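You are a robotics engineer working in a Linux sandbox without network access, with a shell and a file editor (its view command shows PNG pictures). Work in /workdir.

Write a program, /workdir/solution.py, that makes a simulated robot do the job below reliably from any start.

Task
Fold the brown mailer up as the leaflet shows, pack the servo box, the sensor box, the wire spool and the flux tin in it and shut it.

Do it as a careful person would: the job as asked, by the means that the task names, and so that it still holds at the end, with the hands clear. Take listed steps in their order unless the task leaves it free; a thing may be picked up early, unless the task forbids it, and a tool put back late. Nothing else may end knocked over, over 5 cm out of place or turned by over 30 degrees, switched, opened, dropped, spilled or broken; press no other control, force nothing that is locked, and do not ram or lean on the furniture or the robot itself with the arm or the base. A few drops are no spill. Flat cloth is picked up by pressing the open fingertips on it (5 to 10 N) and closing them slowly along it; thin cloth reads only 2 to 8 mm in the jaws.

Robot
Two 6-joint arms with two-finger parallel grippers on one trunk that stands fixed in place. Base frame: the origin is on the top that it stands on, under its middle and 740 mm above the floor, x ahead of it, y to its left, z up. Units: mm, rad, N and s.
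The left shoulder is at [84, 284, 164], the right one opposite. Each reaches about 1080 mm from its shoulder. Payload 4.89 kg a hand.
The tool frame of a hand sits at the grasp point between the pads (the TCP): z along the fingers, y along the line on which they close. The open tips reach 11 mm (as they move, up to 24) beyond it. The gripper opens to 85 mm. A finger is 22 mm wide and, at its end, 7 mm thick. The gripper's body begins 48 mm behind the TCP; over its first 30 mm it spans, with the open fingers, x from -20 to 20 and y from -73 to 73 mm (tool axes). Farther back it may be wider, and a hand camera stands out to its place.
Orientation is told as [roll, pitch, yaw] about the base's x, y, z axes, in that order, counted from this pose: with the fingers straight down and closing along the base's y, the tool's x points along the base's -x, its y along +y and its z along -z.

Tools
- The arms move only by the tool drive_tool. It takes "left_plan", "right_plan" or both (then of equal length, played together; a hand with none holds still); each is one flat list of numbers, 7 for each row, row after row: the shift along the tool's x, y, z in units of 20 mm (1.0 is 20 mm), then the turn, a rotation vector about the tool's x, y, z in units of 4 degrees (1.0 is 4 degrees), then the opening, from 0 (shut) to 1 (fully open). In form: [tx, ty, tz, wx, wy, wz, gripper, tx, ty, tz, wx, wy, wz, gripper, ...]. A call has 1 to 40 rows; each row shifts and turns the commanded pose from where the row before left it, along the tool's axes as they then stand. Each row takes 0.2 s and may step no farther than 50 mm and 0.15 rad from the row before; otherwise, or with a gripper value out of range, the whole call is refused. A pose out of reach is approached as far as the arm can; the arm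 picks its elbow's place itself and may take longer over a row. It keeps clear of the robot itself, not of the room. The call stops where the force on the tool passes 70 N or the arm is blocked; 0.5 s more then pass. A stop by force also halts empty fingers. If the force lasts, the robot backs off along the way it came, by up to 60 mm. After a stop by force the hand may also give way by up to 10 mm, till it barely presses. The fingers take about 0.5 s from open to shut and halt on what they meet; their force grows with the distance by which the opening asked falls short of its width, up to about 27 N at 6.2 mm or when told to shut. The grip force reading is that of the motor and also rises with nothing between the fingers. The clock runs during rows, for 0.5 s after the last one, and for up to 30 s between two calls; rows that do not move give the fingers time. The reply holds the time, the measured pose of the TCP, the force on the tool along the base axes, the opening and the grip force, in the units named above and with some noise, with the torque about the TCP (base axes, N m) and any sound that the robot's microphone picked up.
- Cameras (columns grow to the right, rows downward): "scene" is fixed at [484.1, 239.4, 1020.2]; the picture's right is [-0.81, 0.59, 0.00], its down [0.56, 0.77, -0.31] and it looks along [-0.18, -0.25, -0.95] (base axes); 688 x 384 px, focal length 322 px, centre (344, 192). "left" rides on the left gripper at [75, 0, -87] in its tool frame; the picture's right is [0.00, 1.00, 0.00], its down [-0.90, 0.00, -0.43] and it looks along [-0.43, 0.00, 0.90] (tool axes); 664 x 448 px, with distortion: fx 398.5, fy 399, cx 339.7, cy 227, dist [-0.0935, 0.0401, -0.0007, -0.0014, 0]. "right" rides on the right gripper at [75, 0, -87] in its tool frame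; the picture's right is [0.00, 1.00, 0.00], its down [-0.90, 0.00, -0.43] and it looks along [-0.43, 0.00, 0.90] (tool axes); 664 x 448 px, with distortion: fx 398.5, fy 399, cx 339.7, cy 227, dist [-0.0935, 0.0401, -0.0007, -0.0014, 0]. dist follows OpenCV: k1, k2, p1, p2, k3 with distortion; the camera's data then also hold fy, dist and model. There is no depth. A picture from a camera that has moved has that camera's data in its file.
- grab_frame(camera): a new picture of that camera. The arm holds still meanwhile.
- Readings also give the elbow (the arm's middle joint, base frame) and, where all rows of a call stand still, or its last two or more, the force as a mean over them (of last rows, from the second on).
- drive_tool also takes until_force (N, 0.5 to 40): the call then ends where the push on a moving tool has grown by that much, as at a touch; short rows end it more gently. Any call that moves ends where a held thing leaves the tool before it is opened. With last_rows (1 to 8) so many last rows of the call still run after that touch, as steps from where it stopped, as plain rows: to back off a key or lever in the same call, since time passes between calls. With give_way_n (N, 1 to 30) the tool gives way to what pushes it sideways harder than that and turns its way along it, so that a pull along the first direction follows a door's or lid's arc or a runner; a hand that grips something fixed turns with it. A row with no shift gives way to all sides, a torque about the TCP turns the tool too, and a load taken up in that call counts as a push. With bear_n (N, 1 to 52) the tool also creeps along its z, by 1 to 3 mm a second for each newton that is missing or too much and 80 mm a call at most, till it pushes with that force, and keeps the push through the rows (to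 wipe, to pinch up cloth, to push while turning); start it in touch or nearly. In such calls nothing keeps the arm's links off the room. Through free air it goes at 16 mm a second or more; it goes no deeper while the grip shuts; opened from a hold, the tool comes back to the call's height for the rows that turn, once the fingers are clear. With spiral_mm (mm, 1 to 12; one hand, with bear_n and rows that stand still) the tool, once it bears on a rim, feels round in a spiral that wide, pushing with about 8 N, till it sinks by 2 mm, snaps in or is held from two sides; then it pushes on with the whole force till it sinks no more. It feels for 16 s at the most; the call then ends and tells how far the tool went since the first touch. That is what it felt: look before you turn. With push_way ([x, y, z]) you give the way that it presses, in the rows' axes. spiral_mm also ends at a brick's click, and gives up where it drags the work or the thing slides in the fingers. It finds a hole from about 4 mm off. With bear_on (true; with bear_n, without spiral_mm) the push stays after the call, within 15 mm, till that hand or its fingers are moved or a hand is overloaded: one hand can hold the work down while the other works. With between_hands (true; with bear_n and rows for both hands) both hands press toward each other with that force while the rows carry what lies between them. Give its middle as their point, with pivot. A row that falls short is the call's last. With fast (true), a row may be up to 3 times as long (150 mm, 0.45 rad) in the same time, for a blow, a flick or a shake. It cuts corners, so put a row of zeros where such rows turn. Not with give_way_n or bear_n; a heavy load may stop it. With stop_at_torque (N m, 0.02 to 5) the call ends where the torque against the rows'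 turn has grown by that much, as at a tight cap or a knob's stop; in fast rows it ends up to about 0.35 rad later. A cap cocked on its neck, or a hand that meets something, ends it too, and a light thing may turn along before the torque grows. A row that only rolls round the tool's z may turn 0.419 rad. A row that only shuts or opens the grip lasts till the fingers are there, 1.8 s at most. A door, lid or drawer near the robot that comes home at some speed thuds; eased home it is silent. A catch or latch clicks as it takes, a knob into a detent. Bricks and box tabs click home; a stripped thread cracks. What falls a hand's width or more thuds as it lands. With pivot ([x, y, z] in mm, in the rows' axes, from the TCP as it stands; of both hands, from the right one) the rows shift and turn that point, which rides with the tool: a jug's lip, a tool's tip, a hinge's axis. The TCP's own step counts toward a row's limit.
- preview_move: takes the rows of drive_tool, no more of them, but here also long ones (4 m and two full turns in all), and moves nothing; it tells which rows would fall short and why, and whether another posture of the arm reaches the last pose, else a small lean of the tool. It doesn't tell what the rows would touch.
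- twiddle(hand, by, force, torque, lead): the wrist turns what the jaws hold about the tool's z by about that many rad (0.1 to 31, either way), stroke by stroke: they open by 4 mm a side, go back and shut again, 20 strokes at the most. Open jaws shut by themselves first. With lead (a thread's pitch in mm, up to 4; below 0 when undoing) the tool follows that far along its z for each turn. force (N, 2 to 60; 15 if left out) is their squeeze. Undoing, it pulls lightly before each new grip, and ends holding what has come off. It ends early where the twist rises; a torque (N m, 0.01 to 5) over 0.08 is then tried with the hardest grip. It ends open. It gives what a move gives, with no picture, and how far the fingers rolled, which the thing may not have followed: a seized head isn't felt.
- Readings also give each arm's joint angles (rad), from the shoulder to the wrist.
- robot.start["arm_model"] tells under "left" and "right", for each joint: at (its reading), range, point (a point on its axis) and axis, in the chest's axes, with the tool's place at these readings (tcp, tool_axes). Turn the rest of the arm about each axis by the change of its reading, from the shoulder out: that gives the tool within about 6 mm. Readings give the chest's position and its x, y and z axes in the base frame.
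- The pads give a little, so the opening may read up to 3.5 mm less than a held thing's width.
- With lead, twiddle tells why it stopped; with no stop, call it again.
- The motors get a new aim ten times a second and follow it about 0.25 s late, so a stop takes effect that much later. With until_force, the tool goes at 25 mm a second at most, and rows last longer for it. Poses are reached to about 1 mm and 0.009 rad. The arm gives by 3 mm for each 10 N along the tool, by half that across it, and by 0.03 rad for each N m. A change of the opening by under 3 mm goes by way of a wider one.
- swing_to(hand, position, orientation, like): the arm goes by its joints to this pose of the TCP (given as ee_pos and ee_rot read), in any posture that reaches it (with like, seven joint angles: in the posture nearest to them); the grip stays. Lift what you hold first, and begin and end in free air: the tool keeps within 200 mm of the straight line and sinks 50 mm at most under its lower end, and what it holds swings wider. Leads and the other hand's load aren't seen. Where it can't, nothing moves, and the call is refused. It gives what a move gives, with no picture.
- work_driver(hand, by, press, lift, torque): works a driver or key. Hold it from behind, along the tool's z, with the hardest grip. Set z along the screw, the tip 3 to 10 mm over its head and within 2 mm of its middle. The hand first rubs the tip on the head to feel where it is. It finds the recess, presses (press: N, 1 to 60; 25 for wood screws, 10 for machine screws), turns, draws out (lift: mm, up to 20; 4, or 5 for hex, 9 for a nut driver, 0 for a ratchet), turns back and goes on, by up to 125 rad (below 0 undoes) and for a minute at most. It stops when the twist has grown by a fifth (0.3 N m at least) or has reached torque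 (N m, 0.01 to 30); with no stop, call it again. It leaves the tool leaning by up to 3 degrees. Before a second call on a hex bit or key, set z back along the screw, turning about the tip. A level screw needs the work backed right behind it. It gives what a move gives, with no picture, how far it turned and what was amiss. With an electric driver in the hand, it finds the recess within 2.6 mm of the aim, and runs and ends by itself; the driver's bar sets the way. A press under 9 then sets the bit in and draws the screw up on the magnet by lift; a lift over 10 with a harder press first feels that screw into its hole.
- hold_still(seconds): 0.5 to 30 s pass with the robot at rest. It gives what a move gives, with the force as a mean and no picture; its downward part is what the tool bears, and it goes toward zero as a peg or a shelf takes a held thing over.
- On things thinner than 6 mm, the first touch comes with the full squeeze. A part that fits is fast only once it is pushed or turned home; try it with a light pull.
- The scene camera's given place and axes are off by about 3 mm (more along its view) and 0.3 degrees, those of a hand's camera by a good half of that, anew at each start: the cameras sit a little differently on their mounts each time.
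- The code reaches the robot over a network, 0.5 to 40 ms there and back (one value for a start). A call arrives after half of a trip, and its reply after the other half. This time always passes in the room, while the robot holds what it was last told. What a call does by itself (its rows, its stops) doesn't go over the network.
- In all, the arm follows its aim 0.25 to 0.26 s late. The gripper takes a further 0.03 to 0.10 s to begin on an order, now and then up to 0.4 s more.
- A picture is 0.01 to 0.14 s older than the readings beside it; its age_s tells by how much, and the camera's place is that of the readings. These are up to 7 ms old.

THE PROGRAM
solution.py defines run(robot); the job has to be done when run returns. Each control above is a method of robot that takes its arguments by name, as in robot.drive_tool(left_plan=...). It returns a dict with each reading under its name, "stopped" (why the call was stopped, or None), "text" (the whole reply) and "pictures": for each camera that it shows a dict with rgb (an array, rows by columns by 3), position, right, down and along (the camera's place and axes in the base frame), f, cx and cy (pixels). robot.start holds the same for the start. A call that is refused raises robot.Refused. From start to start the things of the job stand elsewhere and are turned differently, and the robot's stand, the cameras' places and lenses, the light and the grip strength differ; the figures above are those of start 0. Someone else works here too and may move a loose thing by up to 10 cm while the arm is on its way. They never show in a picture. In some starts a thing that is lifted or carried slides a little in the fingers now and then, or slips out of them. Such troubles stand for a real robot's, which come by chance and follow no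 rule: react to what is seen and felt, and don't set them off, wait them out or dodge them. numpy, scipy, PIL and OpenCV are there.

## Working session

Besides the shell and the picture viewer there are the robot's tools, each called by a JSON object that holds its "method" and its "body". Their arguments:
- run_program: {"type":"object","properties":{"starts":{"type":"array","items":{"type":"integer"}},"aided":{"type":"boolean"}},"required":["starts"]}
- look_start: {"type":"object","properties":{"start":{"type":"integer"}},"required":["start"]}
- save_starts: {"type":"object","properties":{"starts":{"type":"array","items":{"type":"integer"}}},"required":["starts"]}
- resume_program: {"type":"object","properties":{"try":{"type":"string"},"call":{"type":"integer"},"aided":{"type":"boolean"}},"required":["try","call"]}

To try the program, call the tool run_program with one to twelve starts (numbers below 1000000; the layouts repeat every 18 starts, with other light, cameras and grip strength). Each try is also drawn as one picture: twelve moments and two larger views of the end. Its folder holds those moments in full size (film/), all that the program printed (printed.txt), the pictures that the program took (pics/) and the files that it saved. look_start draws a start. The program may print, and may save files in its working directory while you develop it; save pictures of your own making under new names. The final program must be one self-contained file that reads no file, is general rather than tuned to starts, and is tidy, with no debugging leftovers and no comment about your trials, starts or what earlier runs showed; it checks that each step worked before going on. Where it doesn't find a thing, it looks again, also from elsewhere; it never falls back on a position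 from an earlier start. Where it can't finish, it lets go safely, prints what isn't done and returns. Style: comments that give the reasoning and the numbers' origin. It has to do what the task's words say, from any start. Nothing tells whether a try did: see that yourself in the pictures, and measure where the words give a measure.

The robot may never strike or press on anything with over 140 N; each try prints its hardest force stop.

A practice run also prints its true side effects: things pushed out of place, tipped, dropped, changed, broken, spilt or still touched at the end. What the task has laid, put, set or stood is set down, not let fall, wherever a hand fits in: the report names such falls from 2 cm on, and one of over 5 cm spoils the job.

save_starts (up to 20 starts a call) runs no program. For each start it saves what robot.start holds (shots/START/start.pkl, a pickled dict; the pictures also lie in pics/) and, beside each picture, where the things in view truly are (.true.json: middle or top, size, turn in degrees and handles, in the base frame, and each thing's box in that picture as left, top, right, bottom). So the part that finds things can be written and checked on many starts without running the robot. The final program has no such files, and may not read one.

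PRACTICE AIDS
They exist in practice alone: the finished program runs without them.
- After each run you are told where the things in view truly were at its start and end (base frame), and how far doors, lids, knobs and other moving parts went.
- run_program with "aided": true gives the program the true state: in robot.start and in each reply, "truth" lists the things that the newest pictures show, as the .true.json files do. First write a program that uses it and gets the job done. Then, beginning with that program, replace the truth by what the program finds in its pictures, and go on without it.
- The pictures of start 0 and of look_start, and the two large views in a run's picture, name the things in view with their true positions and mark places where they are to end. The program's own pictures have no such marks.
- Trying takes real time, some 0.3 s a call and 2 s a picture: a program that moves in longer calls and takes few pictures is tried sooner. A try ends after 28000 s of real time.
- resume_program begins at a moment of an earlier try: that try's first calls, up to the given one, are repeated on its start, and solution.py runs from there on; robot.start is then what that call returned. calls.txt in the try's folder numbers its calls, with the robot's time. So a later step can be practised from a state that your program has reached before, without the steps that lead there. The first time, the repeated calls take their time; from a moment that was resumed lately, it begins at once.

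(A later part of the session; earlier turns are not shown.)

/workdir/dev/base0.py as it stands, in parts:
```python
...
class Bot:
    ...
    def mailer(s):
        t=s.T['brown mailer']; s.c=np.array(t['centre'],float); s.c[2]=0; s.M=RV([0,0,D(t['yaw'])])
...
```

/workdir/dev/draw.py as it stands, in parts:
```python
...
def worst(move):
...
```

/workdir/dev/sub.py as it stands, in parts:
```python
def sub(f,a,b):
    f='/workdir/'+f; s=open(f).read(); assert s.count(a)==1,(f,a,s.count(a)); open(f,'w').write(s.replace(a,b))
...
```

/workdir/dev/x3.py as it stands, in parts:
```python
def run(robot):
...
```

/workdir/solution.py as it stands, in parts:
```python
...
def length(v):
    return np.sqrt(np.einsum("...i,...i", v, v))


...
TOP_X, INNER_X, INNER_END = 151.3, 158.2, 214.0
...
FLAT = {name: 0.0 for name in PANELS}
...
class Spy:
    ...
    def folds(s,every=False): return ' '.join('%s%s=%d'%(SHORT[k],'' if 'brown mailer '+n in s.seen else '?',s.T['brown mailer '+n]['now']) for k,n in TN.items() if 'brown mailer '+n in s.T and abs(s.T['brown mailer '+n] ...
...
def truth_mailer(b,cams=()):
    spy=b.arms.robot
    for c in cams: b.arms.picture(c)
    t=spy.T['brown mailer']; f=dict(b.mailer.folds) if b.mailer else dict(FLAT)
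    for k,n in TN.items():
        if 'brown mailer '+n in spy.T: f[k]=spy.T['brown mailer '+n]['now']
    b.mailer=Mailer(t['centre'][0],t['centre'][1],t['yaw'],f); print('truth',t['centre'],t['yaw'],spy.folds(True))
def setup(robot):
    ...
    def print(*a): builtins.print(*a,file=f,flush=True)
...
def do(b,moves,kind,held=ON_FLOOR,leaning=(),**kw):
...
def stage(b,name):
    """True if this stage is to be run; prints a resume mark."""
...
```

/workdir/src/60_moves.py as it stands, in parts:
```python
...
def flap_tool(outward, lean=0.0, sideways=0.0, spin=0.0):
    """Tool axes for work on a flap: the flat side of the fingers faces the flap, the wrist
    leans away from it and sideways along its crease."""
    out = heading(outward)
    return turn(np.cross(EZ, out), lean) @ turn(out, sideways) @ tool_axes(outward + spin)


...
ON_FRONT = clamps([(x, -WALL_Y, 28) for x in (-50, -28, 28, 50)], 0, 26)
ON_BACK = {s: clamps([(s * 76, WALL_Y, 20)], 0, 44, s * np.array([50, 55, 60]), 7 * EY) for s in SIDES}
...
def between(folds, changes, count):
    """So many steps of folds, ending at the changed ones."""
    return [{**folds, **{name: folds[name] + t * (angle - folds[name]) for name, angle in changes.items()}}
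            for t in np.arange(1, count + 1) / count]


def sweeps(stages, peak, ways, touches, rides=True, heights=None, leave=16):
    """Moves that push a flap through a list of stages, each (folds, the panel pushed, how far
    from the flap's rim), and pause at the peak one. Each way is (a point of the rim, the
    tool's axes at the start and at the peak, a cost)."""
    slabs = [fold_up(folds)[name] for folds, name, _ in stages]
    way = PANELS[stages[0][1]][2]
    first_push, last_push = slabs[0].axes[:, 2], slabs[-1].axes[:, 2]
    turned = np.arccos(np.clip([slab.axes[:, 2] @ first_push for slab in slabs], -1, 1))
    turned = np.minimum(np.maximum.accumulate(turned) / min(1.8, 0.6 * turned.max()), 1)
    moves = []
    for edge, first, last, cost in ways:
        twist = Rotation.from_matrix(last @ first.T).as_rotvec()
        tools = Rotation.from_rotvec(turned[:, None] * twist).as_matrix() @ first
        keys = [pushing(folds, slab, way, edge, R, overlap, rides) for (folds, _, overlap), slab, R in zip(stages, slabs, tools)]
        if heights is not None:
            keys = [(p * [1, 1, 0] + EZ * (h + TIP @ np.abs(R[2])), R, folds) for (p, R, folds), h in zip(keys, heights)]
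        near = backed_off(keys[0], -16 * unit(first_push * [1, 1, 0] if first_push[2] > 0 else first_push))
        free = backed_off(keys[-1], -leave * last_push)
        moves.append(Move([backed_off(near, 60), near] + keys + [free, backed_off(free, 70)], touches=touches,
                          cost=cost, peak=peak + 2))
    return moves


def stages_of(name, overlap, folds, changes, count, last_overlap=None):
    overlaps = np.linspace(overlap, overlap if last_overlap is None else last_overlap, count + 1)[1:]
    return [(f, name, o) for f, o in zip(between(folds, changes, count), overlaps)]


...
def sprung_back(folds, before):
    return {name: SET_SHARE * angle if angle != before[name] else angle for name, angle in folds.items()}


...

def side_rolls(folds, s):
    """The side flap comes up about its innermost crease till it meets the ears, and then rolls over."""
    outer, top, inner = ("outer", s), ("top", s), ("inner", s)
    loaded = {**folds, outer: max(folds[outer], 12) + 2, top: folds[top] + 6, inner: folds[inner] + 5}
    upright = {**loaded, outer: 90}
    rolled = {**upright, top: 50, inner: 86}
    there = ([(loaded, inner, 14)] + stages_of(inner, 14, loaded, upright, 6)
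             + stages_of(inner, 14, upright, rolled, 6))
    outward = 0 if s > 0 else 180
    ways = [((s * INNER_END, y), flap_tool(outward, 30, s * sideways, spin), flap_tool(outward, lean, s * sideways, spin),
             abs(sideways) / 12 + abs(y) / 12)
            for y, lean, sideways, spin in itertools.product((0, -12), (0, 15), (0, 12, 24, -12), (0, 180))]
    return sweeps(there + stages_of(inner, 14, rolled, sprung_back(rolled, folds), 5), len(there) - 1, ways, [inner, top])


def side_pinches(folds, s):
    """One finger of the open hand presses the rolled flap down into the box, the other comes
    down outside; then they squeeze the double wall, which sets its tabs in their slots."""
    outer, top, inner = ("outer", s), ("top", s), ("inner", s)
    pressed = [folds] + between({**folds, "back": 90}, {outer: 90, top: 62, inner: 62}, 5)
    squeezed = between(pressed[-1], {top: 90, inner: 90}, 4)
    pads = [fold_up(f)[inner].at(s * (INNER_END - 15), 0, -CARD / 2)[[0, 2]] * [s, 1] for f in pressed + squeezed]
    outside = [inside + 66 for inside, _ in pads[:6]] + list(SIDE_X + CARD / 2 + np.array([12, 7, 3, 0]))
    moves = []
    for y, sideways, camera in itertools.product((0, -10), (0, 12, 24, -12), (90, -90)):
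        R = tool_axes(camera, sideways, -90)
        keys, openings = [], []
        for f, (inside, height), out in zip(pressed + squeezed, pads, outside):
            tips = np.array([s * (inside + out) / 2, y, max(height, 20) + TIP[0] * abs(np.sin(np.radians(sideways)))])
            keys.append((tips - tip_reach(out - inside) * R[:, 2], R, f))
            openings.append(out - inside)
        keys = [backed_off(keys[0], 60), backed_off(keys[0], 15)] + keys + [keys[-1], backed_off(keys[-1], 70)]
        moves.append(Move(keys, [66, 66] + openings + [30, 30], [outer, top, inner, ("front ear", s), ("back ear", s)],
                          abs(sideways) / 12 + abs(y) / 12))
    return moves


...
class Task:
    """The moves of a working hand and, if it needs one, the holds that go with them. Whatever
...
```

```bash
cd /workdir && cat src/70_work.py dev/x0.py dev/x2.py build.sh lg.sh
```

```text
# ---------------------------------------------------------------------------- working
HOLD_FORCE = 32.0


class Bench:
    """The robot at its table: gets the hands about and carries tasks out."""

    def __init__(self, robot):
        self.arms = Arms(robot)
        self.room = self.mailer = self.holding = None

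    def slack_function(self, hand, opening, alone=False):
        other = self.arms.balls(OTHER[hand])
        other = [part[-len(LINK_RADII):][FIXED_LINKS] for part in other] if alone else other
        card = list(self.mailer.slabs().values()) if self.mailer else []

        def slack_of(q):
            slack, balls, radii = self.room.arm_slack(hand, q, opening)
            near = np.r_[np.ones(len(radii) - len(LINK_RADII), bool), WRIST_LINKS]
            return np.minimum.reduce([slack, ball_gap(balls, radii, *other) - HANDS_GAP - 6,
                                      slab_gap(card, balls[..., near, :], radii[near]) - 12])
        return slack_of

    def path_to(self, hand, p, R, opening, alone=False):
        goal, reach = inverse_kinematics(hand, p, R)
        slack_of = self.slack_function(hand, max(opening, self.arms.opening[hand]), alone)
        if reach < 0 or slack_of(goal) < -12:
            return None
        return find_path(hand, self.arms.joints(hand), goal, slack_of)

    def travel(self, hand, p, R, opening):
        """Take a hand through free air to a pose; the other arm makes way if need be."""
        path = self.path_to(hand, p, R, opening)
        if path is None and not self.holding:
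            wanted = self.path_to(hand, p, R, opening, alone=True)
            if wanted:
                line = np.vstack([joint_line(a, b, 90) for a, b in zip(wanted, wanted[1:])])
                self.park(OTHER[hand], self.room.arm_slack(hand, line, opening, rough=True)[1:])
                path = self.path_to(hand, p, R, opening)
        if path is None:
            raise Trouble(f"the {hand} arm has no free way")
        self.arms.follow(hand, path, opening)

    def park(self, hand, *keep_off):
        """Take an arm to the nearest posture that is well clear of some sets of balls."""
        arms = self.arms
        now, opening = arms.joints(hand), arms.opening[hand]
        balls = np.vstack([np.column_stack([b.reshape(-1, 3), np.resize(r, b.size // 3)]) for b, r in keep_off])
        balls = balls[np.unique(np.round(balls / 20), axis=0, return_index=True)[1]]

        def gap_at(q):
            return ball_gap(*self.room.arm_slack(hand, q, opening, rough=True)[1:], balls[:, :3], balls[:, 3])

        if gap_at(now) > 45:
            return
        p, R = arms.aim[hand]
        rng = np.random.default_rng(1)
        upright = tool_axes(np.degrees(np.arctan2(R[1, 0], R[0, 0])))
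        p = p + rng.normal(size=(300, 3)) * [200, 200, 0] + EZ * rng.uniform(0, 350, (300, 1))
        q, reach = inverse_kinematics(hand, p, np.array([R, upright] * 150))
        slack_of = self.slack_function(hand, opening)
        q = q[(reach > 0.05) & (slack_of(q) > 3)]
        gap = np.array([gap_at(posture) for posture in q])
        cost = length((q - now) * JOINT_SWEEP) + 8 * np.maximum(80 - gap, 0) + 15 * np.maximum(20 - slack_of(q), 0)
        for i in [i for i in np.argsort(cost) if gap[i] > HANDS_GAP + 15][:6]:
            path = find_path(hand, now, q[i], slack_of)
            if path:
                return arms.follow(hand, path)
        raise Trouble(f"the {hand} arm cannot make way")

    def swept(self, hand, move):
        return self.room.pose_slack(hand, *self.mailer.to_base(move.p, move.R), move.opening)[2:]

    def press(self, hand, way, newtons, farthest):
        """Go on that way, by so many mm at most, till the hand presses with this force."""
        arms = self.arms
        z = arms.aim[hand][1][:, 2]
        give = 0.15 * (way + z * (z @ way))  # the arm gives 0.3 mm per N along the tool, half that across
        gone = 0.0
        while gone < farthest:
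            missing = newtons + arms.force(hand) @ way
            if missing < 0.15 * newtons:
                return
            step = give * missing if missing < newtons - 3 else way * min(2.5, newtons * give @ way)
            arms.shift(hand, step, step=2, rest=2)
            gone += length(step)
        raise Trouble(f"the {hand} hand met nothing to press on")

    def take_hold(self, hand, hold, newtons=HOLD_FORCE):
        if self.holding == (hand, hold):
            return
        self.let_go()
        poses = hold.poses(self.mailer)
        self.park(OTHER[hand], self.swept(hand, hold))
        self.travel(hand, *poses[0], hold.opening)
        self.arms.drive(hand, poses[1:3], step=25, rest=1)
        self.arms.drive(hand, poses[3:], step=5, rest=2)
        self.holding = hand, hold
        if hold.clamps:
            self.arms.drive(hand, [], 0, rest=4)
        else:
            self.press(hand, -EZ, newtons, 22)

    def let_go(self):
        if self.holding:
            (hand, hold), self.holding = self.holding, None
            poses = hold.poses(self.mailer)
            poses = [(p + (self.arms.aim[hand][0] - poses[3][0]) * [1, 1, 0], R) for p, R in poses]
            if hold.clamps:
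                self.arms.drive(hand, [], hold.opening, rest=3)
            try:
                self.arms.drive(hand, poses[2:3], step=4)
            except Trouble:  # lifting both tips off the card can be taken for a dropped thing
                self.arms.drive(hand, poses[2:3], step=4)
            self.arms.drive(hand, poses[1::-1], step=30)

    def slide(self, hand, grip, chain):
        """Slide the mailer over the table through a chain of places."""
        p, axes = placed(chain, grip.p[3:])
        p, R, rims = p[:, 0], axes @ grip.R[3], placed(chain, rim_points(self.mailer.folds))[0]
        self.take_hold(hand, grip)
        self.park(OTHER[hand], self.room.pose_slack(hand, p, R, grip.opening)[2:], (rims, np.full(rims.shape[1], 10.0)))
        self.arms.drive(hand, zip(p + EZ, R), step=18)
        self.arms.drive(hand, [(p[-1], R[-1])], rest=1)
        self.mailer = self.mailer.moved(*chain[-1])

    def make_room(self, task):
        """Slide the mailer to a better place if the hands are cramped at this one."""
        here = task.staff(self.room, self.mailer, self.holding)
        if here and here[0] > task.ideal - 7:
            return
        folds = self.mailer.folds
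        grips = [hold for hold in ON_FRONT if hold.cost < 0.7 and abs(hold.p[3, 0]) < 40]
        grips += [self.holding[1]] if self.holding and self.holding[1].clamps else []
        grips = [grip for grip, slack in zip(grips, usable(grips, [folds])) if slack > 0]
        found = Places(self.room, self.mailer, grips, self.holding).best(
            lambda place: (task.staff(self.room, self.mailer.moved(*place)) or [-np.inf])[0], task.ideal - 3)
        if found and (not here or found[0] > here[0] + 1):
            self.slide(*found[1:])

    def prepare(self, task):
        """Bring the hands into place for a task. Returns the working hand and its move."""
        staffing = task.staff(self.room, self.mailer, self.holding)
        if staffing is None:
            raise Trouble("the hands cannot get at the mailer")
        _, hand, move, hold = staffing
        if hold:
            self.take_hold(OTHER[hand], hold)
        else:
            self.let_go()
            self.park(OTHER[hand], self.swept(hand, move))
        self.travel(hand, *move.poses(self.mailer)[0], move.openings[0])
        return hand, move

    def pick(self, hand, move):
        """Start a flat flap by the friction of the fingertips on its rim."""
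        arms, mailer = self.arms, self.mailer
        poses = move.poses(mailer)
        (above, R), out = poses[1], mailer.axes @ move.out
        for newtons in move.newtons + np.array([0, 1, 2]):
            arms.drive(hand, poses[1:2], step=25, rest=2)
            # The tips have to bear lightly on the table to meet a rim that is only 3 mm high.
            arms.shift(hand, -EZ * (7.5 + arms.pose(hand)[0][2] - above[2]), step=3, rest=1)
            arms.shift(hand, -6 * out, step=3, rest=2)
            self.press(hand, -out, newtons, 16)
            start = arms.aim[hand][0] * [1, 1, 0] + EZ * (above[2] - 6)
            start, radius = start - out, move.radius - 0.3 * newtons
            angles = np.radians(np.r_[0:6:1.5, 6:move.angle:3, move.angle])
            arms.drive(hand, [(start + radius * ((np.cos(a) - 1) * out + np.sin(a) * EZ), R) for a in angles], rest=15)
            lifted = arms.force(hand) @ out > 4
            arms.drive(hand, poses[3:], step=12)
            if lifted:
                return
        raise Trouble("the flap keeps slipping off the fingertips")

    def push(self, hand, move, dwell=0.0, tilt=0):
        """Push a flap over, hold it there while the crease takes its set, and ease it back. A side flap
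        that lies flat is first laid on the fingertips by tilting the mailer."""
        poses = move.poses(self.mailer)
        self.arms.drive(hand, poses[1:2], step=25)
        if tilt:
            holder, hold = self.holding
            level = self.arms.aim[holder]
            self.arms.drive(holder, [self.mailer.to_base(*tilted(hold.p[3], hold.R[3], tilt))], step=3)
            self.arms.drive(hand, poses[2:3], step=8)
            self.arms.drive(holder, [level], step=3)
        self.arms.drive(hand, poses[2:move.peak + 1], step=8, rest=1)
        self.arms.wait(dwell)
        self.arms.drive(hand, poses[move.peak + 1:-1], step=12)
        self.arms.drive(hand, poses[-1:], step=30)

    def pinch(self, hand, move):
        poses = move.poses(self.mailer)
        self.arms.drive(hand, poses[1:2], step=25)
        self.arms.drive(hand, poses[2:8], step=6)
        for pose, opening in zip(poses[8:-2], move.openings[8:-2]):
            self.arms.drive(hand, [pose], opening, step=6)
        self.arms.drive(hand, [], 0, rest=5)
        self.arms.drive(hand, [], move.openings[-1], rest=3)
        self.arms.drive(hand, poses[-1:], step=30)


# ======== dev harness
import time
LOG=True; LOOK=False; SPLIT=0; LAYOUT=2
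np.set_printoptions(precision=1,suppress=True,linewidth=200)
TN={'front':'front wall','back':'back wall','lid':'lid','tuck':'tuck flap'}
for s_,w_ in ((1,'right'),(-1,'left')):
    for a_,b_ in (('front ear','front ear'),('back ear','back ear'),('wing','lid wing'),('outer','outer wall'),('top','wall top'),('inner','inner wall')): TN[a_,s_]=w_+' '+b_
SHORT={k:(k if isinstance(k,str) else ''.join(w[0] for w in k[0].split())+'+-'[k[1]<0]) for k in TN}
def wall(point,inward):
    n=heading(inward); return Slab(np.array([*point,0.])-n*500,np.column_stack([np.cross(EZ,n),EZ,n]),rectangle(-3000,3000,-100,2000),500)
def leaflet_slab(c,yaw):
    M=turn(EZ,yaw); up=unit(M@[0,170,265.]); x=M[:,0]
    return Slab(np.array([c[0],c[1],0])+M@[0,-96,0],np.column_stack([x,up,np.cross(x,up)]),rectangle(-212,212,0,318),5)
LAY={0:((306,-88,73),(-180,-100,90),(258,287,13),420),1:((32,-217,-38),(367,54,-42),(368,-481,127),'B'),2:((323,-148,96),(-176,-100,89),(234,256,-99),420),3:((302,-85,120),(-180,-100,105),(275,279,32),420),
5:((302,-85,62),(-180,-20,90),(273,366,-10),420),6:((213,-89,70),(-228,-100,100),(238,346,-11),368),7:((212,-92,62),(-228,-100,85),(120,240,99),368),8:((13,-237,5),(367,27,-37),(414,-552,24),'B'),9:((252,-144,57),(-180,-100,90),(81,229,97),420),
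10:((21,-196,-24),(341,66,-41),(450,-440,0),'B'),11:((126,80,-87),(528,144,-100),(254,-313,166),'C'),12:((200,-107,127),(-228,-100,90),(255,263,-100),368),13:((62,-210,-40),(402,15,-58),(400,-520,0),'B'),14:((56,-205,-65),(361,45,-56),(376,-535,73),'B'),
15:((32,-207,-16),(352,60,-32),(406,-560,148),'B'),16:((149,-39,-96),(527,122,-86),(264,-382,-29),'C'),17:((253,-73,103),(-228,-100,105),(208,251,-87),368)}
def true_room(k):
    m,l,bd,fam=LAY[k]; corner,inw={'B':((365,-810),45),'C':((-70,-590),0)}.get(fam) or ((fam,530),180)
    c=np.array([*corner,0.]); table=Slab(c,turn(EZ,inw),rectangle(0,850,0,1200),0)
    return Room(table,[wall(corner,inw+90),wall((c+850*heading(inw))[:2],inw+180)],[leaflet_slab(l,l[2]),Slab([bd[0],bd[1],13],turn(EZ,bd[2]),rectangle(-95,95,-120,120),14)])
class Spy:
    def __init__(s,robot): s.r=robot; s.start=robot.start; s.T={}; s.seen=set(); s.note(robot.start); s.log=False; s.b=None; s.n=0; s.told={}
    def note(s,l):
        s.seen=set()
        for t in l.get('truth',[]): s.T[t['name']]=t; s.seen.add(t['name'])
        return l
    def folds(s,every=False): return ' '.join('%s%s=%d'%(SHORT[k],'' if 'brown mailer '+n in s.seen else '?',s.T['brown mailer '+n]['now']) for k,n in TN.items() if 'brown mailer '+n in s.T and abs(s.T['brown mailer '+n]['now'])>1 and (every or s.told.get(k)!=round(s.T['brown mailer '+n]['now'])) and not s.told.update({k:round(s.T['brown mailer '+n]['now'])}))
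    def __getattr__(s,name):
        f=getattr(s.r,name)
        def g(**k):
            key=[x for x in k if x.endswith('_plan')]
            if s.log and SPLIT and key and len(k[key[0]])>7*SPLIT:
                P=k[key[0]]
                for i in range(0,len(P),7*SPLIT):
                    l=g(**{**k,key[0]:P[i:i+7*SPLIT]})
                    if l['stopped']: break
                return l
            l=s.note(f(**k)); s.n+=1
            if s.log and name in('drive_tool','hold_still'):
                h=s.h='left' if 'left_plan' in k else 'right' if 'right_plan' in k else s.h; m=s.b.mailer; t=s.T.get('brown mailer',{})
                F=np.array(l.get(h+'_mean force',l[h+'_force']))
                print(' #%d %s t%.0f'%(s.n,h[0],l['time']),m.from_base(np.array(l[h+'_ee_pos'])),'F',F@m.axes,'w%.1f'%l[h+'_gripper_width'],s.folds(),'H',np.array(l[OTHER[h]+'_force'])@m.axes,m.from_base(np.array(t.get('centre',[0,0,0])))[:2],t.get('yaw'),t.get('tilt') or '',(l['stopped'] or '')[:70],l.get('sound',''))
            return l
        return g
def truth_mailer(b,cams=()):
    spy=b.arms.robot
    for c in cams: b.arms.picture(c)
    t=spy.T['brown mailer']; f=dict(b.mailer.folds) if b.mailer else dict(FLAT)
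    for k,n in TN.items():
        if 'brown mailer '+n in spy.T: f[k]=spy.T['brown mailer '+n]['now']
    b.mailer=Mailer(t['centre'][0],t['centre'][1],t['yaw'],f); print('truth',t['centre'],t['yaw'],spy.folds(True))
def setup(robot):
    import builtins; f=open('log.txt','w'); global print
    def print(*a): builtins.print(*a,file=f,flush=True)
    spy=Spy(robot); b=Bench(spy); spy.b=b; spy.h='left'
    b.room=true_room(LAYOUT if RESUME else min(LAY,key=lambda k:length(np.array(LAY[k][0])-[*spy.T['brown mailer']['centre'][:2],spy.T['brown mailer']['yaw']])))
    if RESUME:
        b.mailer=Mailer(*RESUME['mailer']); spy.n=RESUME['call']; b.arms.aim={h:(np.array(p),np.array(R)) for h,(p,R) in RESUME['aim'].items()}; b.arms.opening=RESUME['opening']; spy.T=RESUME['T']
    else: truth_mailer(b)
    return spy,b
def do(b,moves,kind,held=ON_FLOOR,leaning=(),**kw):
    t0=time.time(); task=Task(moves,held,leaning,kw.get('tilt',0)); t1=time.time(); was=b.mailer.place
    if b.mailer.folds['front']>70: b.make_room(task)
    if (was!=b.mailer.place).any(): print('slid',was,b.mailer.place); truth_mailer(b,['scene'] if LOOK else [])
    st=task.staff(b.room,b.mailer,b.holding)
    print('task','%.1fs %.1fs'%(t1-t0,time.time()-t1),st and (round(st[0],1),st[1],st[2].p[2],st[2].R[2][:,2]*100,st[3] and (st[3].p[3],st[3].R[3][:,2]*100)))
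    spy=b.arms.robot; spy.log=False
    hand,move=b.prepare(task); truth_mailer(b,[hand] if LOOK else []); spy.log=LOG
    getattr(b,kind)(hand,move,**kw); spy.log=False
    truth_mailer(b,[hand])
    return hand,move
def stage(b,name):
    """True if this stage is to be run; prints a resume mark."""
    global RESUME
    if RESUME:
        if RESUME['name']!=name: return False
        RESUME=None
    else:
        b.let_go(); b.arms.drive('left',[],rest=1); m=b.mailer; spy=b.arms.robot
        open('mark_%s.txt'%name,'w').write(repr(dict(name=name,call=spy.n,mailer=[float(m.origin[0]),float(m.origin[1]),float(m.yaw),{k:float(v) for k,v in m.folds.items()}],aim={h:(p.tolist(),R.tolist()) for h,(p,R) in b.arms.aim.items()},opening={h:float(v) for h,v in b.arms.opening.items()},T=spy.T)))
    print('== STAGE',name,b.arms.robot.n); return True
def run(robot):
    global LOG,SPLIT
    spy,b=setup(robot); F=lambda:b.mailer.folds
    if stage(b,'front'):
        LOG=False
        do(b,picks(F(),['front'],[(x,-114.5) for x in (-55,-32,32,55)],50,15),'pick')
        LOG=True
        do(b,front_pushes(F()),'push',dwell=10)
    if stage(b,'back'):
        LOG=True; SPLIT=0
        do(b,picks(F(),['tuck'],[(x,277) for x in (-30,0,30)],55,15),'pick',ON_LID)
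        LOG=False
        do(b,back_raises(F()),'push',ON_FLOOR+ON_SIDE_FLAPS,dwell=2)
    LOG=True; SPLIT=8
    if stage(b,'over'):
        do(b,back_overbends(F()),'push',lid_stops(F()),('lid','tuck'),dwell=10)
        truth_mailer(b,['scene'])
    for s in SIDES:
        H=ON_FRONT+([] if s>0 else ON_DOUBLE_WALL[1])
        if stage(b,'ears%d'%s):
            LOG=False
            for e in ('back ear','front ear'):
                do(b,ear_pushes(F(),(e,s)),'push',ON_FRONT,dwell=10)
        LOG=True
        if stage(b,'roll%d'%s):
            do(b,side_rolls(F(),s),'push',H,dwell=10,tilt=s)
        SPLIT=4
        if stage(b,'pinch%d'%s):
            do(b,side_pinches(F(),s),'pinch',ON_BACK[-s] if s>0 else H,[('wing',-s),('back ear',-s),'back'])
            truth_mailer(b,['scene','left','right'])
            if F()['inner',s]<80 or F()['top',s]<80: break
    stage(b,'end')
#!/bin/sh
# build.sh [experiment [try-folder mark]]
cd /workdir
if [ -n "$1" ]; then
  if [ -n "$2" ]; then F=$(find runs/$2* -name "mark_$3.txt" | head -1); R="RESUME=$(cat $F)"; echo $F $(grep -o "'call': [0-9]*" $F); else R="RESUME=None"; fi
  (cat src/*.py; echo "$R"; cat dev/x0.py dev/$1.py) > solution.py
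else cat src/*.py > solution.py; fi; python3 -m py_compile solution.py
#!/bin/sh
sed -E 's/array//g; s/  +/ /g; s/\[ /[/g; s/ \]/]/g' /workdir/runs/$1*/log.txt | cut -c1-${2:-230}
```

```bash
cd /workdir && ./lg.sh 029 | tail -60; ls runs; ls runs/029*/ runs/029*/pics | head -50
```

```text
== STAGE roll1 159
task 0.5s 0.5s (-3.6, 'right', ([221.5, 4.9, 42.6]), ([-48.9, -20.8, -84.7]), (([-34.2, -56.4, 51.]), ([25.9, 0. , -96.6])))
truth [297.0, -200.0, 2.0] -44.0 front=89 back=72 lid?=-29 tuck?=23 fe+=86 be+=88 fe-=-10 be-=-6
 #167 r t378 [238.7 10. 43.1] F [0.6 0.3 0.1] w0.0 H [0.7 -0.7 1.2] [0. 0.] -44.0 
 #168 l t379 [-39.5 -57.7 60.3] F [1.1 0.3 0.9] w2.9 front=90 be-=-6 o-=6 H [0. 0. 0.5] [-0.7 -0.7] -44.0 7 
 #169 r t380 [222.5 8.7 43.3] F [0.5 -0.5 0.] w0.0 o+=1 o-=6 H [-0.4 1. 0.6] [-0.7 -0.7] -44.0 7 
 #170 l t382 [-31. -56.7 53.2] F [-0.6 0. -0.1] w2.9 front=89 o+=12 t+=7 i+=6 H [1. 0.4 -0.4] [1.4 -0.] -44.0 
 #171 r t384 [198.9 9.1 83.6] F [0.2 -1.1 0.4] w0.0 o+=32 t+=9 i+=8 H [-0.8 0.6 0.4] [1.4 -0.] -44.0 
 #172 r t386 [157.1 7.7 115.2] F [0.8 0.3 -0.5] w0.0 o+=60 t+=7 i+=7 H [-1.7 -0.8 -0.3] [1.4 -0.] -44.0 
 #173 r t388 [110.6 6.3 126.8] F [0.4 -0.7 -0.2] w0.0 fe+=89 o+=86 t+=6 i+=6 H [-1.1 -0.8 0.6] [1.4 -0.] -44.0 
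 #174 r t390 [69.8 5. 110.] F [1.8 0.2 0.4] w0.0 fe+=90 be+=95 o+=90 t+=43 i+=13 H [-2. 0.3 -0.3] [1.4 -0.] -44.0 
 #175 r t392 [50. 6.6 68.] F [-1. -0.7 2.6] w0.0 be+=94 t+=43 i+=79 H [0.4 1.1 -0.5] [2.1 0.7] -44.0 
 #176 r t393 [53. 6.1 63.] F [-0.5 0.6 5.1] w0.0 be+=92 t+=39 i+=91 H [-0.1 1. 1.7] [2.1 0.7] -44.0 
 #177 r t404 [53.6 5.6 61.7] F [-1.3 -0.1 2.4] w0.0 back=73 fe+=89 be+=88 o+=88 i+=93 H [1.1 1.5 -1.5] [2.1 0.7] -44.0 
 #178 r t406 [99.5 5.1 100.9] F [1. -0.2 0.8] w0.0 fe+=86 be+=84 o+=46 t+=36 i+=67 H [-1.3 -0.2 1.1] [1.4 -0.] -44.0 
 #179 r t407 [129.7 5.3 117.7] F [-0.8 0.6 -1.2] w0.0 o+=45 t+=29 i+=54 H [0.1 0.4 0.1] [1.4 -0.] -44.0 
 #180 r t408 [147. 19.6 184.6] F [-0.4 0.1 0.8] w0.0 be-=-5 H [-0.5 -0.5 0.4] [1.4 -0.] -44.0 
truth [298.0, -201.0, 2.0] -44.0 front=89 back=73 lid?=-29 tuck?=23 fe+=86 be+?=84 o+?=45 t+=29 i+=54 fe-=-10 be-=-5
== STAGE pinch1 185
task 0.2s 0.1s (-5.2, 'left', ([144. , -6.4, 101.2]), ([0. , -20.8, -97.8]), (([-95.5, 56.4, 33.7]), ([81.9, 0. , -57.4])))
truth [299.0, -201.0, 2.0] -44.0 front?=86 back=89 lid?=-29 tuck?=23 fe+?=86 be+?=84 o+?=45 t+=29 i+=54 fe-=-10
 #193 l t443 [148.1 -4.6 117.7] F [-0.2 -0.2 0.8] w66.0 H [0.9 -0.1 2.4] [0.7 0.7] -44.0 
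 #194 l t445 [141.9 -7.4 102.6] F [0.4 0.8 0.4] w66.0 be+=87 o+=47 t+=30 i+=57 H [0.6 -1.4 1.5] [0.7 0.7] -44.0 
 #195 l t446 [118.9 -7.1 97.5] F [-0.9 -0.3 -0.1] w66.0 o+=60 t+=33 i+=61 H [-0.3 0.5 0.3] [0. 0.] -44.0 
 #196 l t447 [102.1 -8.1 86.5] F [0.6 -0.2 0.1] w66.0 o+=69 t+=38 i+=68 H [1.1 -0.3 1.4] [0. 0.] -44.0 
 #197 l t449 [91.1 -7.1 71.4] F [1. 0.1 2.] w66.0 o+=74 t+=43 i+=76 H [-0.6 -1.3 3.9] [0. 0.] -44.0 
 #198 l t450 [87.8 -7.4 66.4] F [-2.3 -0.5 7.] w67.7 fe+=89 o+=76 t+=32 i+=90 H [0.1 -0. 0.4] [0. 0.] -44.0 
 #199 l t451 [84.4 -6.6 67.6] F [-6.5 -0. 24.] w52.3 fe+=90 be+=91 o+=79 t+=14 i+=109 H [2.4 -2. 1.3] [1.4 -0.] -44.0 
 #200 l t452 [82.5 -6. 66.9] F [-17.2 -0.9 32.2] w45.8 back=89 fe+=90 o+=80 t+=7 i+=117 H [4.2 -1.5 1.9] [1.4 -0.] -44.0 
002_start2
003_start2
004_start2
005_start2
006_start2
008_start7
009_start2
010_start9
011_start9
012_start3
013_start2
014_start9
015_start2
016_start2
017_start2
018_start2
019_start2
020_start2
021_start2
021_start20
022_start2
023_start2
024_start2
025_start2
026_start2
027_start2
028_start2
029_start2
runs/029_start2/:
calls.txt
film
film.png
log.txt
mark_pinch1.txt
pics
printed.txt
solution.py

runs/029_start2/pics:
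220_right.json
220_right.png
```

View /workdir/pics/leaf11.png

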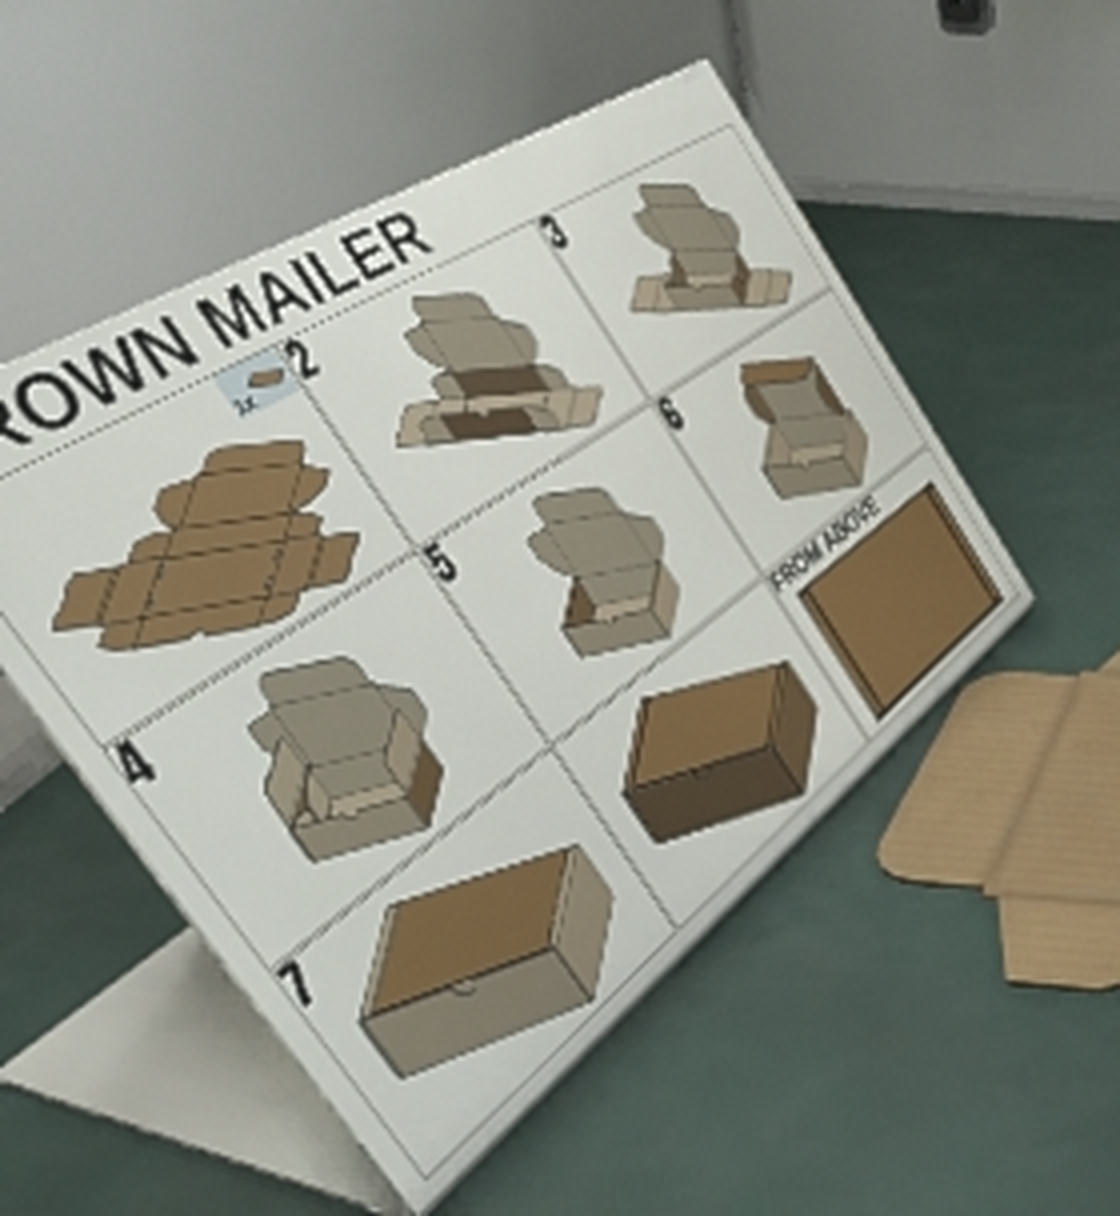

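```bash
cd /workdir && cat dev/sub.py dev/x3.py dev/dry.py dev/fake.py dev/draw.py dev/viz.py dev/frac.py; cat runs/029_start2/printed.txt | head -20; tail -5 runs/029_start2/calls.txt | cut -c1-200
```

```text
def sub(f,a,b):
    f='/workdir/'+f; s=open(f).read(); assert s.count(a)==1,(f,a,s.count(a)); open(f,'w').write(s.replace(a,b))
def between(f,a,b,new):
    f='/workdir/'+f; s=open(f).read(); assert s.count(a)==1,(f,a,s.count(a)); i=s.index(a); j=s.index(b,i+1) if b else len(s); open(f,'w').write(s[:i]+new+s[j:])
def run(robot):
    global LOG,SPLIT,LOOK
    spy,b=setup(robot); F=lambda:b.mailer.folds
    LOG=False
    do(b,picks(F(),['front'],[(x,-114.5) for x in (-55,-32,32,55)],50,13),'pick')
    stage(b,'over')
    task=Task(front_pushes(F(),156),ON_FLOOR); hand,move=b.prepare(task)
    print(move.p[2],move.R[2][:,2],b.holding[1].p[3])
    b.arms.picture(OTHER[hand]); b.arms.picture('scene')
    R=move.R[2]; x=move.p[2][0]
    def go(a,rest=2):
        f={**F(),'front':a}; k=pushing(f,fold_up(f)['front'],(0,-1),(x,-114.5),R,11,True)
        b.arms.drive(hand,[b.mailer.to_base(k[0],R)],step=6,rest=rest)
    P=move.poses(b.mailer); b.arms.drive(hand,P[1:3],step=20)
    for a in range(35,125,12): go(a,0)
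    b.arms.picture(hand); spy.log=True
    for a in (130,136,140,143,146,149,152,155):
        print(a,end=''); go(a)
        if length(b.arms.force(hand))>25: break
    b.arms.wait(10)
    for a in (140,125,110,100,92,86,80,70): print(a,end=''); go(a)
    b.arms.picture(hand); b.arms.wait(5)
# kinematic dry run: folds jump to the move's last stage
import sys; sys.path[:0]=['/workdir','/workdir/dev']
import solution as S, fake, os
os.chdir('/tmp'); S.open=lambda n,m:sys.stdout if n=='log.txt' else open(n,m)
S.Bench.press=lambda *a,**k:None
fake.Fake.hold_still=lambda s,seconds:s.l
tm=S.truth_mailer; S.truth_mailer=lambda b,cams=():None if b.mailer else tm(b)
do=S.do
def dry(b,moves,kind,*a,**k):
    S.LOG=False; h,m=do(b,moves,kind,*a,**k); f=dict(m.folds[-1])
    if kind=='pick': f={n:(v*.45 if n in m.touches else v) for n,v in f.items()}
    b.mailer=b.mailer.folded(f); print('  t=%.0f'%b.arms.reply['time'],kind,m.touches)
S.do=dry
import why
pk=S.Bench.park
def park(b,h,*k):
    try: return pk(b,h,*k)
    except S.Trouble:
        p,R=b.arms.aim[h]; print('park fail',h,b.mailer.from_base(p),b.slack_function(h,0)(b.arms.joints(h)),why.why(b.room,h,S.np.array([p,p]),S.np.array([R,R]),0),b.arms.joints(h),'other',S.ball_gap(*b.arms.balls(h),*b.arms.balls(S.OTHER[h])),'card',S.slab_gap(b.mailer.slabs().values(),*b.arms.balls(h)),b.mailer.folds); raise
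S.Bench.park=park
S.run(fake.Fake(S,int(sys.argv[1])))
# kinematic stand-in for the robot: rows are followed exactly, no forces
import pickle,json,numpy as np
class Fake:
    class Refused(Exception): pass
    def __init__(s,S,start):
        s.S=S; s.start=pickle.load(open(f'/workdir/shots/{start}/start.pkl','rb')); T=[]
        for c in ('scene','left','right'): T+=json.load(open(f'/workdir/shots/{start}/pics/000_{c}.true.json'))['things']
        s.start['truth']=T; s.l=dict(s.start); s.t=0
    def drive_tool(s,**k):
        S=s.S; l=dict(s.l)
        for h in ('left','right'):
            if h+'_plan' not in k: continue
            p=np.array(l[h+'_ee_pos'],float); R=S.Rotation.from_euler('xyz',l[h+'_ee_rot']).as_matrix()@S.TOOL_DOWN
            rows=np.reshape(k[h+'_plan'],(-1,7)); assert len(rows)<=40
            for r in rows:
                assert np.linalg.norm(r[:3])*20<=50 and np.radians(np.linalg.norm(r[3:6])*4)<=.15
                p=p+R@r[:3]*20; R=R@S.Rotation.from_rotvec(np.radians(r[3:6]*4)).as_matrix()
            l[h+'_ee_pos']=p; l[h+'_ee_rot']=S.Rotation.from_matrix(R@S.TOOL_DOWN).as_euler('xyz'); l[h+'_gripper_width']=rows[-1,6]*85
            l[h+'_joint angles']=np.insert(S.inverse_kinematics(h,p,R)[0],2,0)
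        l['time']+=len(rows)*.2+.5; s.l=l; return l
    def grab_frame(s,camera): return s.start
import sys; sys.path[:0]=['/workdir','/workdir/dev']
from solution import *
def view(folds,hands,az,el=15,size=330,scale=.72,title=''):
    im=np.full((size,size,3),255,np.uint8); d=heading(az)*np.cos(np.radians(el))-EZ*np.sin(np.radians(el)); r=unit(np.cross(d,EZ)); up=np.cross(r,d)
    pr=lambda P:np.stack([size/2+scale*(P@r),size*.78-scale*(P@up)],-1)
    items=[]
    for n,s in fold_up(folds).items(): c=s.corners(); items.append((c.mean(0)@d,'p',pr(c),abs(s.axes[:,2]@unit([.3,.5,.8]))))
    for i,(p,R,w) in enumerate(hands):
        for c,rr in zip(*place_gripper(p,R,w)): items.append((c@d,'b',pr(c),(rr,i)))
    for z,k,a,b in sorted(items,key=lambda x:-x[0]):
        if k=='p': cv2.fillPoly(im,[a.astype(np.int32)],tuple(float(x) for x in np.array([120,170,220])*(.6+.4*b))); cv2.polylines(im,[a.astype(np.int32)],True,(0,0,0))
        else: cv2.circle(im,tuple(a.astype(int).tolist()),int(b[0]*scale),[(200,0,0),(0,150,0)][b[1]],1)
    cv2.putText(im,title,(3,12),0,.4,(0,0,0)); return im
def worst(move):
    out=[]
    for k,(p,R,f,w) in enumerate(zip(move.p,move.R,move.folds,move.openings)):
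        B,r=place_gripper(p,R,w); best=(1e3,)
        for n,s in fold_up(f).items():
            g=s.distance(B)-r
            if n in move.touches or s.corners()[:,2].max()<=3: g[:PAD_BALLS]=1e3
            if g.min()<best[0]: best=(round(float(g.min()),1),n,int(g.argmin()))
        out.append((k,*best))
    return sorted(out,key=lambda x:x[1])[:3]
import json,numpy as np,cv2
from PIL import Image
def load(p):
    c=json.load(open(p+'.json')); c['rgb']=np.array(Image.open(p+'.png').convert('RGB')); return c
def project(c,P):
    P=np.asarray(P,float); d=P-np.array(c['position'])
    z=d@np.array(c['along']); x=d@np.array(c['right'])/z; y=d@np.array(c['down'])/z
    bad=z<1
    if 'dist' in c:
        k1,k2,p1,p2,k3=c['dist']; r=x*x+y*y; bad=bad|(r>1.6); f=1+k1*r+k2*r*r+k3*r**3
        x,y=x*f+2*p1*x*y+p2*(r+2*x*x),y*f+p1*(r+2*y*y)+2*p2*x*y
    uv=np.stack([c['cx']+c['f']*x,c['cy']+c.get('fy',c['f'])*y],-1)
    uv[bad]=-1000
    return uv
def rect(c,O,U,V,ur,vr,res):
    u=np.arange(ur[0],ur[1],res); v=np.arange(vr[1],vr[0],-res)
    P=np.array(O,float)+u[None,:,None]*np.array(U)+v[:,None,None]*np.array(V)
    uv=project(c,P).astype(np.float32)
    return cv2.remap(c['rgb'],uv[...,0]-.5,uv[...,1]-.5,cv2.INTER_CUBIC)
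def grid(im,ur,vr,res,step,col=(255,255,0)):
    im=im.copy(); o=im.copy()
    for u in np.arange(np.ceil(ur[0]/step)*step,ur[1],step):
        x=int(round((u-ur[0])/res)); cv2.line(o,(x,0),(x,im.shape[0]),col,1); cv2.putText(im,str(int(u)),(x+1,10),0,.35,col)
    for v in np.arange(np.ceil(vr[0]/step)*step,vr[1],step):
        y=int(round((vr[1]-v)/res)); cv2.line(o,(0,y),(im.shape[1],y),col,1); cv2.putText(im,str(int(v)),(0,y-1),0,.35,col)
    return cv2.addWeighted(im,.75,o,.25,0)
import sys; sys.path[:0]=['/workdir','/workdir/dev']
from solution import *
def free_places(k,folds,n):
    room=true_room(k); rng=np.random.default_rng(0); P=rng.uniform([-450,-600,-180],[600,450,180],(40000,3))
    P=P[room.on_table(P*[1,1,0])>75][:12000]; s=np.concatenate([room.card_slack(placed(c,rim_points(folds))[0]) for c in np.array_split(P,12)])
    return room,P[s>0][:n],(s>0).mean()
def frac(name,T,f,lays=(2,6,8,14,11),n=120,show=0):
    out=[]; t=time.time()
    for k in lays:
        room,P,share=free_places(k,f,n); M=np.array([(T.staff(room,Mailer(*p)) or [-99])[0] for p in P])
        out.append('L%d %2d/%2d best %5.1f'%(k,(M>-8).sum(),(M>-99).sum(),M.max()))
        if show: print(k,'free %.3f'%share,[tuple(P[i].round().astype(int).tolist()) for i in np.argsort(-M)[:show] if M[i]>-99])
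    print('%-20s'%(name,),T.work and len(T.work.moves),T.holds and len(T.holds.moves),' | '.join(out),'%.0fs'%(time.time()-t),flush=True)
Traceback (most recent call last):
  File "solution.py", line 1320, in run
    do(b,side_pinches(F(),s),'pinch',ON_BACK[-s] if s>0 else H,[('wing',-s),('back ear',-s),'back'])
    ~~^^^^^^^^^^^^^^^^^^^^^^^^^^^^^^^^^^^^^^^^^^^^^^^^^^^^^^^^^^^^^^^^^^^^^^^^^^^^^^^^^^^^^^^^^^^^^^
  File "solution.py", line 1279, in do
    getattr(b,kind)(hand,move,**kw); spy.log=False
    ~~~~~~~~~~~~~~~^^^^^^^^^^^^^^^^
  File "solution.py", line 1203, in pinch
    self.arms.drive(hand, [pose], opening, step=6)
    ~~~~~~~~~~~~~~~^^^^^^^^^^^^^^^^^^^^^^^^^^^^^^^
  File "solution.py", line 483, in drive
    raise Trouble(f"the {hand} arm did not get through: {stopped or 'it fell short'}")
<run_path>.Trouble: the left arm did not get through: it fell short
196 447.3 s drive_tool
197 448.6 s drive_tool
198 449.6 s drive_tool
199 450.8 s drive_tool
200 452.1 s drive_tool
```

```bash
cd /workdir && export OMP_NUM_THREADS=1 OPENBLAS_NUM_THREADS=1 && python3 - <<'E'
import sys; sys.path[:0]=['dev']
from sub import *
sub('src/60_moves.py','''def sweeps(stages, peak, ways, touches, rides=True, heights=None, leave=16):''','''def sweeps(stages, peak, ways, touches, rides=True, heights=None, leave=16, turn_within=1.8):''')
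sub('src/60_moves.py','''    turned = np.arccos(np.clip([slab.axes[:, 2] @ first_push for slab in slabs], -1, 1))
    turned = np.minimum(np.maximum.accumulate(turned) / min(1.8, 0.6 * turned.max()), 1)
''','''    normals = np.array([slab.axes[:, 2] for slab in slabs])
    turned = np.r_[0, np.cumsum(length(np.diff(normals, axis=0)))]
    turned = np.minimum(turned / min(turn_within, 0.75 * turned[peak]), 1)
''')
between('src/60_moves.py','def side_rolls','def side_pinches','''def _side_ways(s, leans):
    outward = 0 if s > 0 else 180
    return [((s * INNER_END, y), flap_tool(outward, lean, s * sideways, spin), flap_tool(outward, last_lean, s * sideways, spin),
             abs(sideways) / 12 + abs(y) / 12)
            for y, (lean, last_lean), sideways, spin in itertools.product((0, -12), leans, (0, 12, 24, -12), (0, 180))]


def _side_raised(folds, s, count):
    outer, top, inner = ("outer", s), ("top", s), ("inner", s)
    loaded = {**folds, outer: max(folds[outer], 12) + 2, top: folds[top] + 6, inner: folds[inner] + 5}
    return [(loaded, inner, 14)] + stages_of(inner, 14, loaded, {outer: 90}, count)


def side_raises(folds, s):
    """The side flap comes up about its innermost crease till it meets the ears."""
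    there = _side_raised(folds, s, 6)
    back = stages_of(("inner", s), 14, there[-1][0], sprung_back(there[-1][0], folds), 3)
    return sweeps(there + back, len(there) - 1, _side_ways(s, ((30, 0), (30, 15))), [("inner", s), ("top", s)])


def side_rolls(folds, s):
    """From upright the flap rolls over the ears and down into the box. The fingertips drag toward its rim
    as it sinks, which keeps the outer wall drawn in."""
    top, inner = ("top", s), ("inner", s)
    there = [(folds, inner, 14)] + _side_raised(folds, s, 3)
    for changes, overlaps, count in (({top: 80, inner: 15}, (14, 26), 5), ({inner: 70}, (26, 12), 5), ({inner: 104}, (12, 14), 4)):
        there += stages_of(inner, overlaps[0], there[-1][0], changes, count, overlaps[1])
    return sweeps(there, len(there) - 1, _side_ways(s, ((15, -8), (15, -18), (0, -8), (0, -18))), [inner, top], turn_within=3.0)


''')
open('dev/x3.py','w').write('''def run(robot):
    global LOG,SPLIT
    spy,b=setup(robot); F=lambda:b.mailer.folds
    if stage(b,'A'):
        LOG=False
        do(b,side_raises(F(),1),'push',ON_FRONT,dwell=3,tilt=1)
    s=1
    if stage(b,'B'):
        LOG=True; SPLIT=3
        do(b,side_rolls(F(),s),'push',ON_BACK[-s],[('wing',-s),('back ear',-s),'back'],dwell=5)
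        truth_mailer(b,['scene','left','right'])
    stage(b,'end')
''')
E
ls runs/028_start2; ./build.sh x3 028 A; cat > /tmp/d.py <<'E'
import sys; sys.path[:0]=['/workdir','/workdir/dev']
from solution import *
from draw import *
f={**FLAT,'front':88,'back':88,'lid':-29,'tuck':23,('front ear',1):87,('back ear',1):87,('outer',1):48,('top',1):2,('inner',1):2}
M=side_rolls(f,1); T=Task(M,ON_BACK[-1],[('wing',-1),('back ear',-1),'back'])
print(len(M),T.work and len(T.work.moves),T.ideal)
m=M[0]; print(worst(m))
for p,R,g in zip(m.p,m.R,m.folds): print(p+23.8*R[:,2],R[:,2]*100,[round(g[k,1]) for k in('outer','top','inner')])
E
python3 /tmp/d.py
```

```text
calls.txt
film
film.png
log.txt
mark_A.txt
mark_ears-1.txt
mark_ears1.txt
mark_pinch1.txt
mark_roll1.txt
pics
printed.txt
solution.py
runs/028_start2/mark_A.txt 'call': 159
64 20 -5.357318142740676
[(20, 1.3, ('inner', 1), 12), (19, 7.4, ('inner', 1), 12), (21, 12.1, 'lid', 18)]
[210.6   0.  134.6] [-25.9   0.  -96.6] [48, 2, 2]
[195.    0.   76.6] [-25.9   0.  -96.6] [48, 2, 2]
[179.    0.   76.6] [-25.9   0.  -96.6] [48, 2, 2]
[166.7   0.   85.7] [-22.8   0.  -97.4] [50, 8, 7]
[142.3   0.   98.4] [-19.7   0.  -98. ] [63, 8, 7]
[118.4   0.  104.9] [-16.5   0.  -98.6] [77, 8, 7]
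[ 93.8   0.  105.7] [-13.4   0.  -99.1] [90, 8, 7]
[82.5  0.  99.5] [ -9.5   0.  -99.5] [90, 22, 9]
[73.9  0.  90.9] [ -5.7   0.  -99.8] [90, 37, 10]
[68.2  0.  81. ] [  -1.8    0.  -100. ] [90, 51, 12]
[63.3  0.  70.9] [   2.    0. -100.] [90, 66, 13]
[55.3  0.  59.9] [  5.9   0.  -99.8] [90, 80, 15]
[47.3  0.  53.4] [  8.5   0.  -99.6] [90, 80, 26]
[44.3  0.  45.4] [ 11.2   0.  -99.4] [90, 80, 37]
[44.8  0.  37.2] [ 13.8   0.  -99. ] [90, 80, 48]
[47.5  0.  29.4] [ 13.9   0.  -99. ] [90, 80, 59]
[52.3  0.  22.1] [ 13.9   0.  -99. ] [90, 80, 70]
[58.3  0.  19.5] [ 13.9   0.  -99. ] [90, 80, 78]
[64.4  0.  17.9] [ 13.9   0.  -99. ] [90, 80, 87]
[70.7  0.  17.2] [ 13.9   0.  -99. ] [90, 80, 96]
[76.9  0.  17.5] [ 13.9   0.  -99. ] [90, 80, 104]
[61.   0.  16.3] [ 13.9   0.  -99. ] [90, 80, 104]
[51.2  0.  85.7] [ 13.9   0.  -99. ] [90, 80, 104]
```

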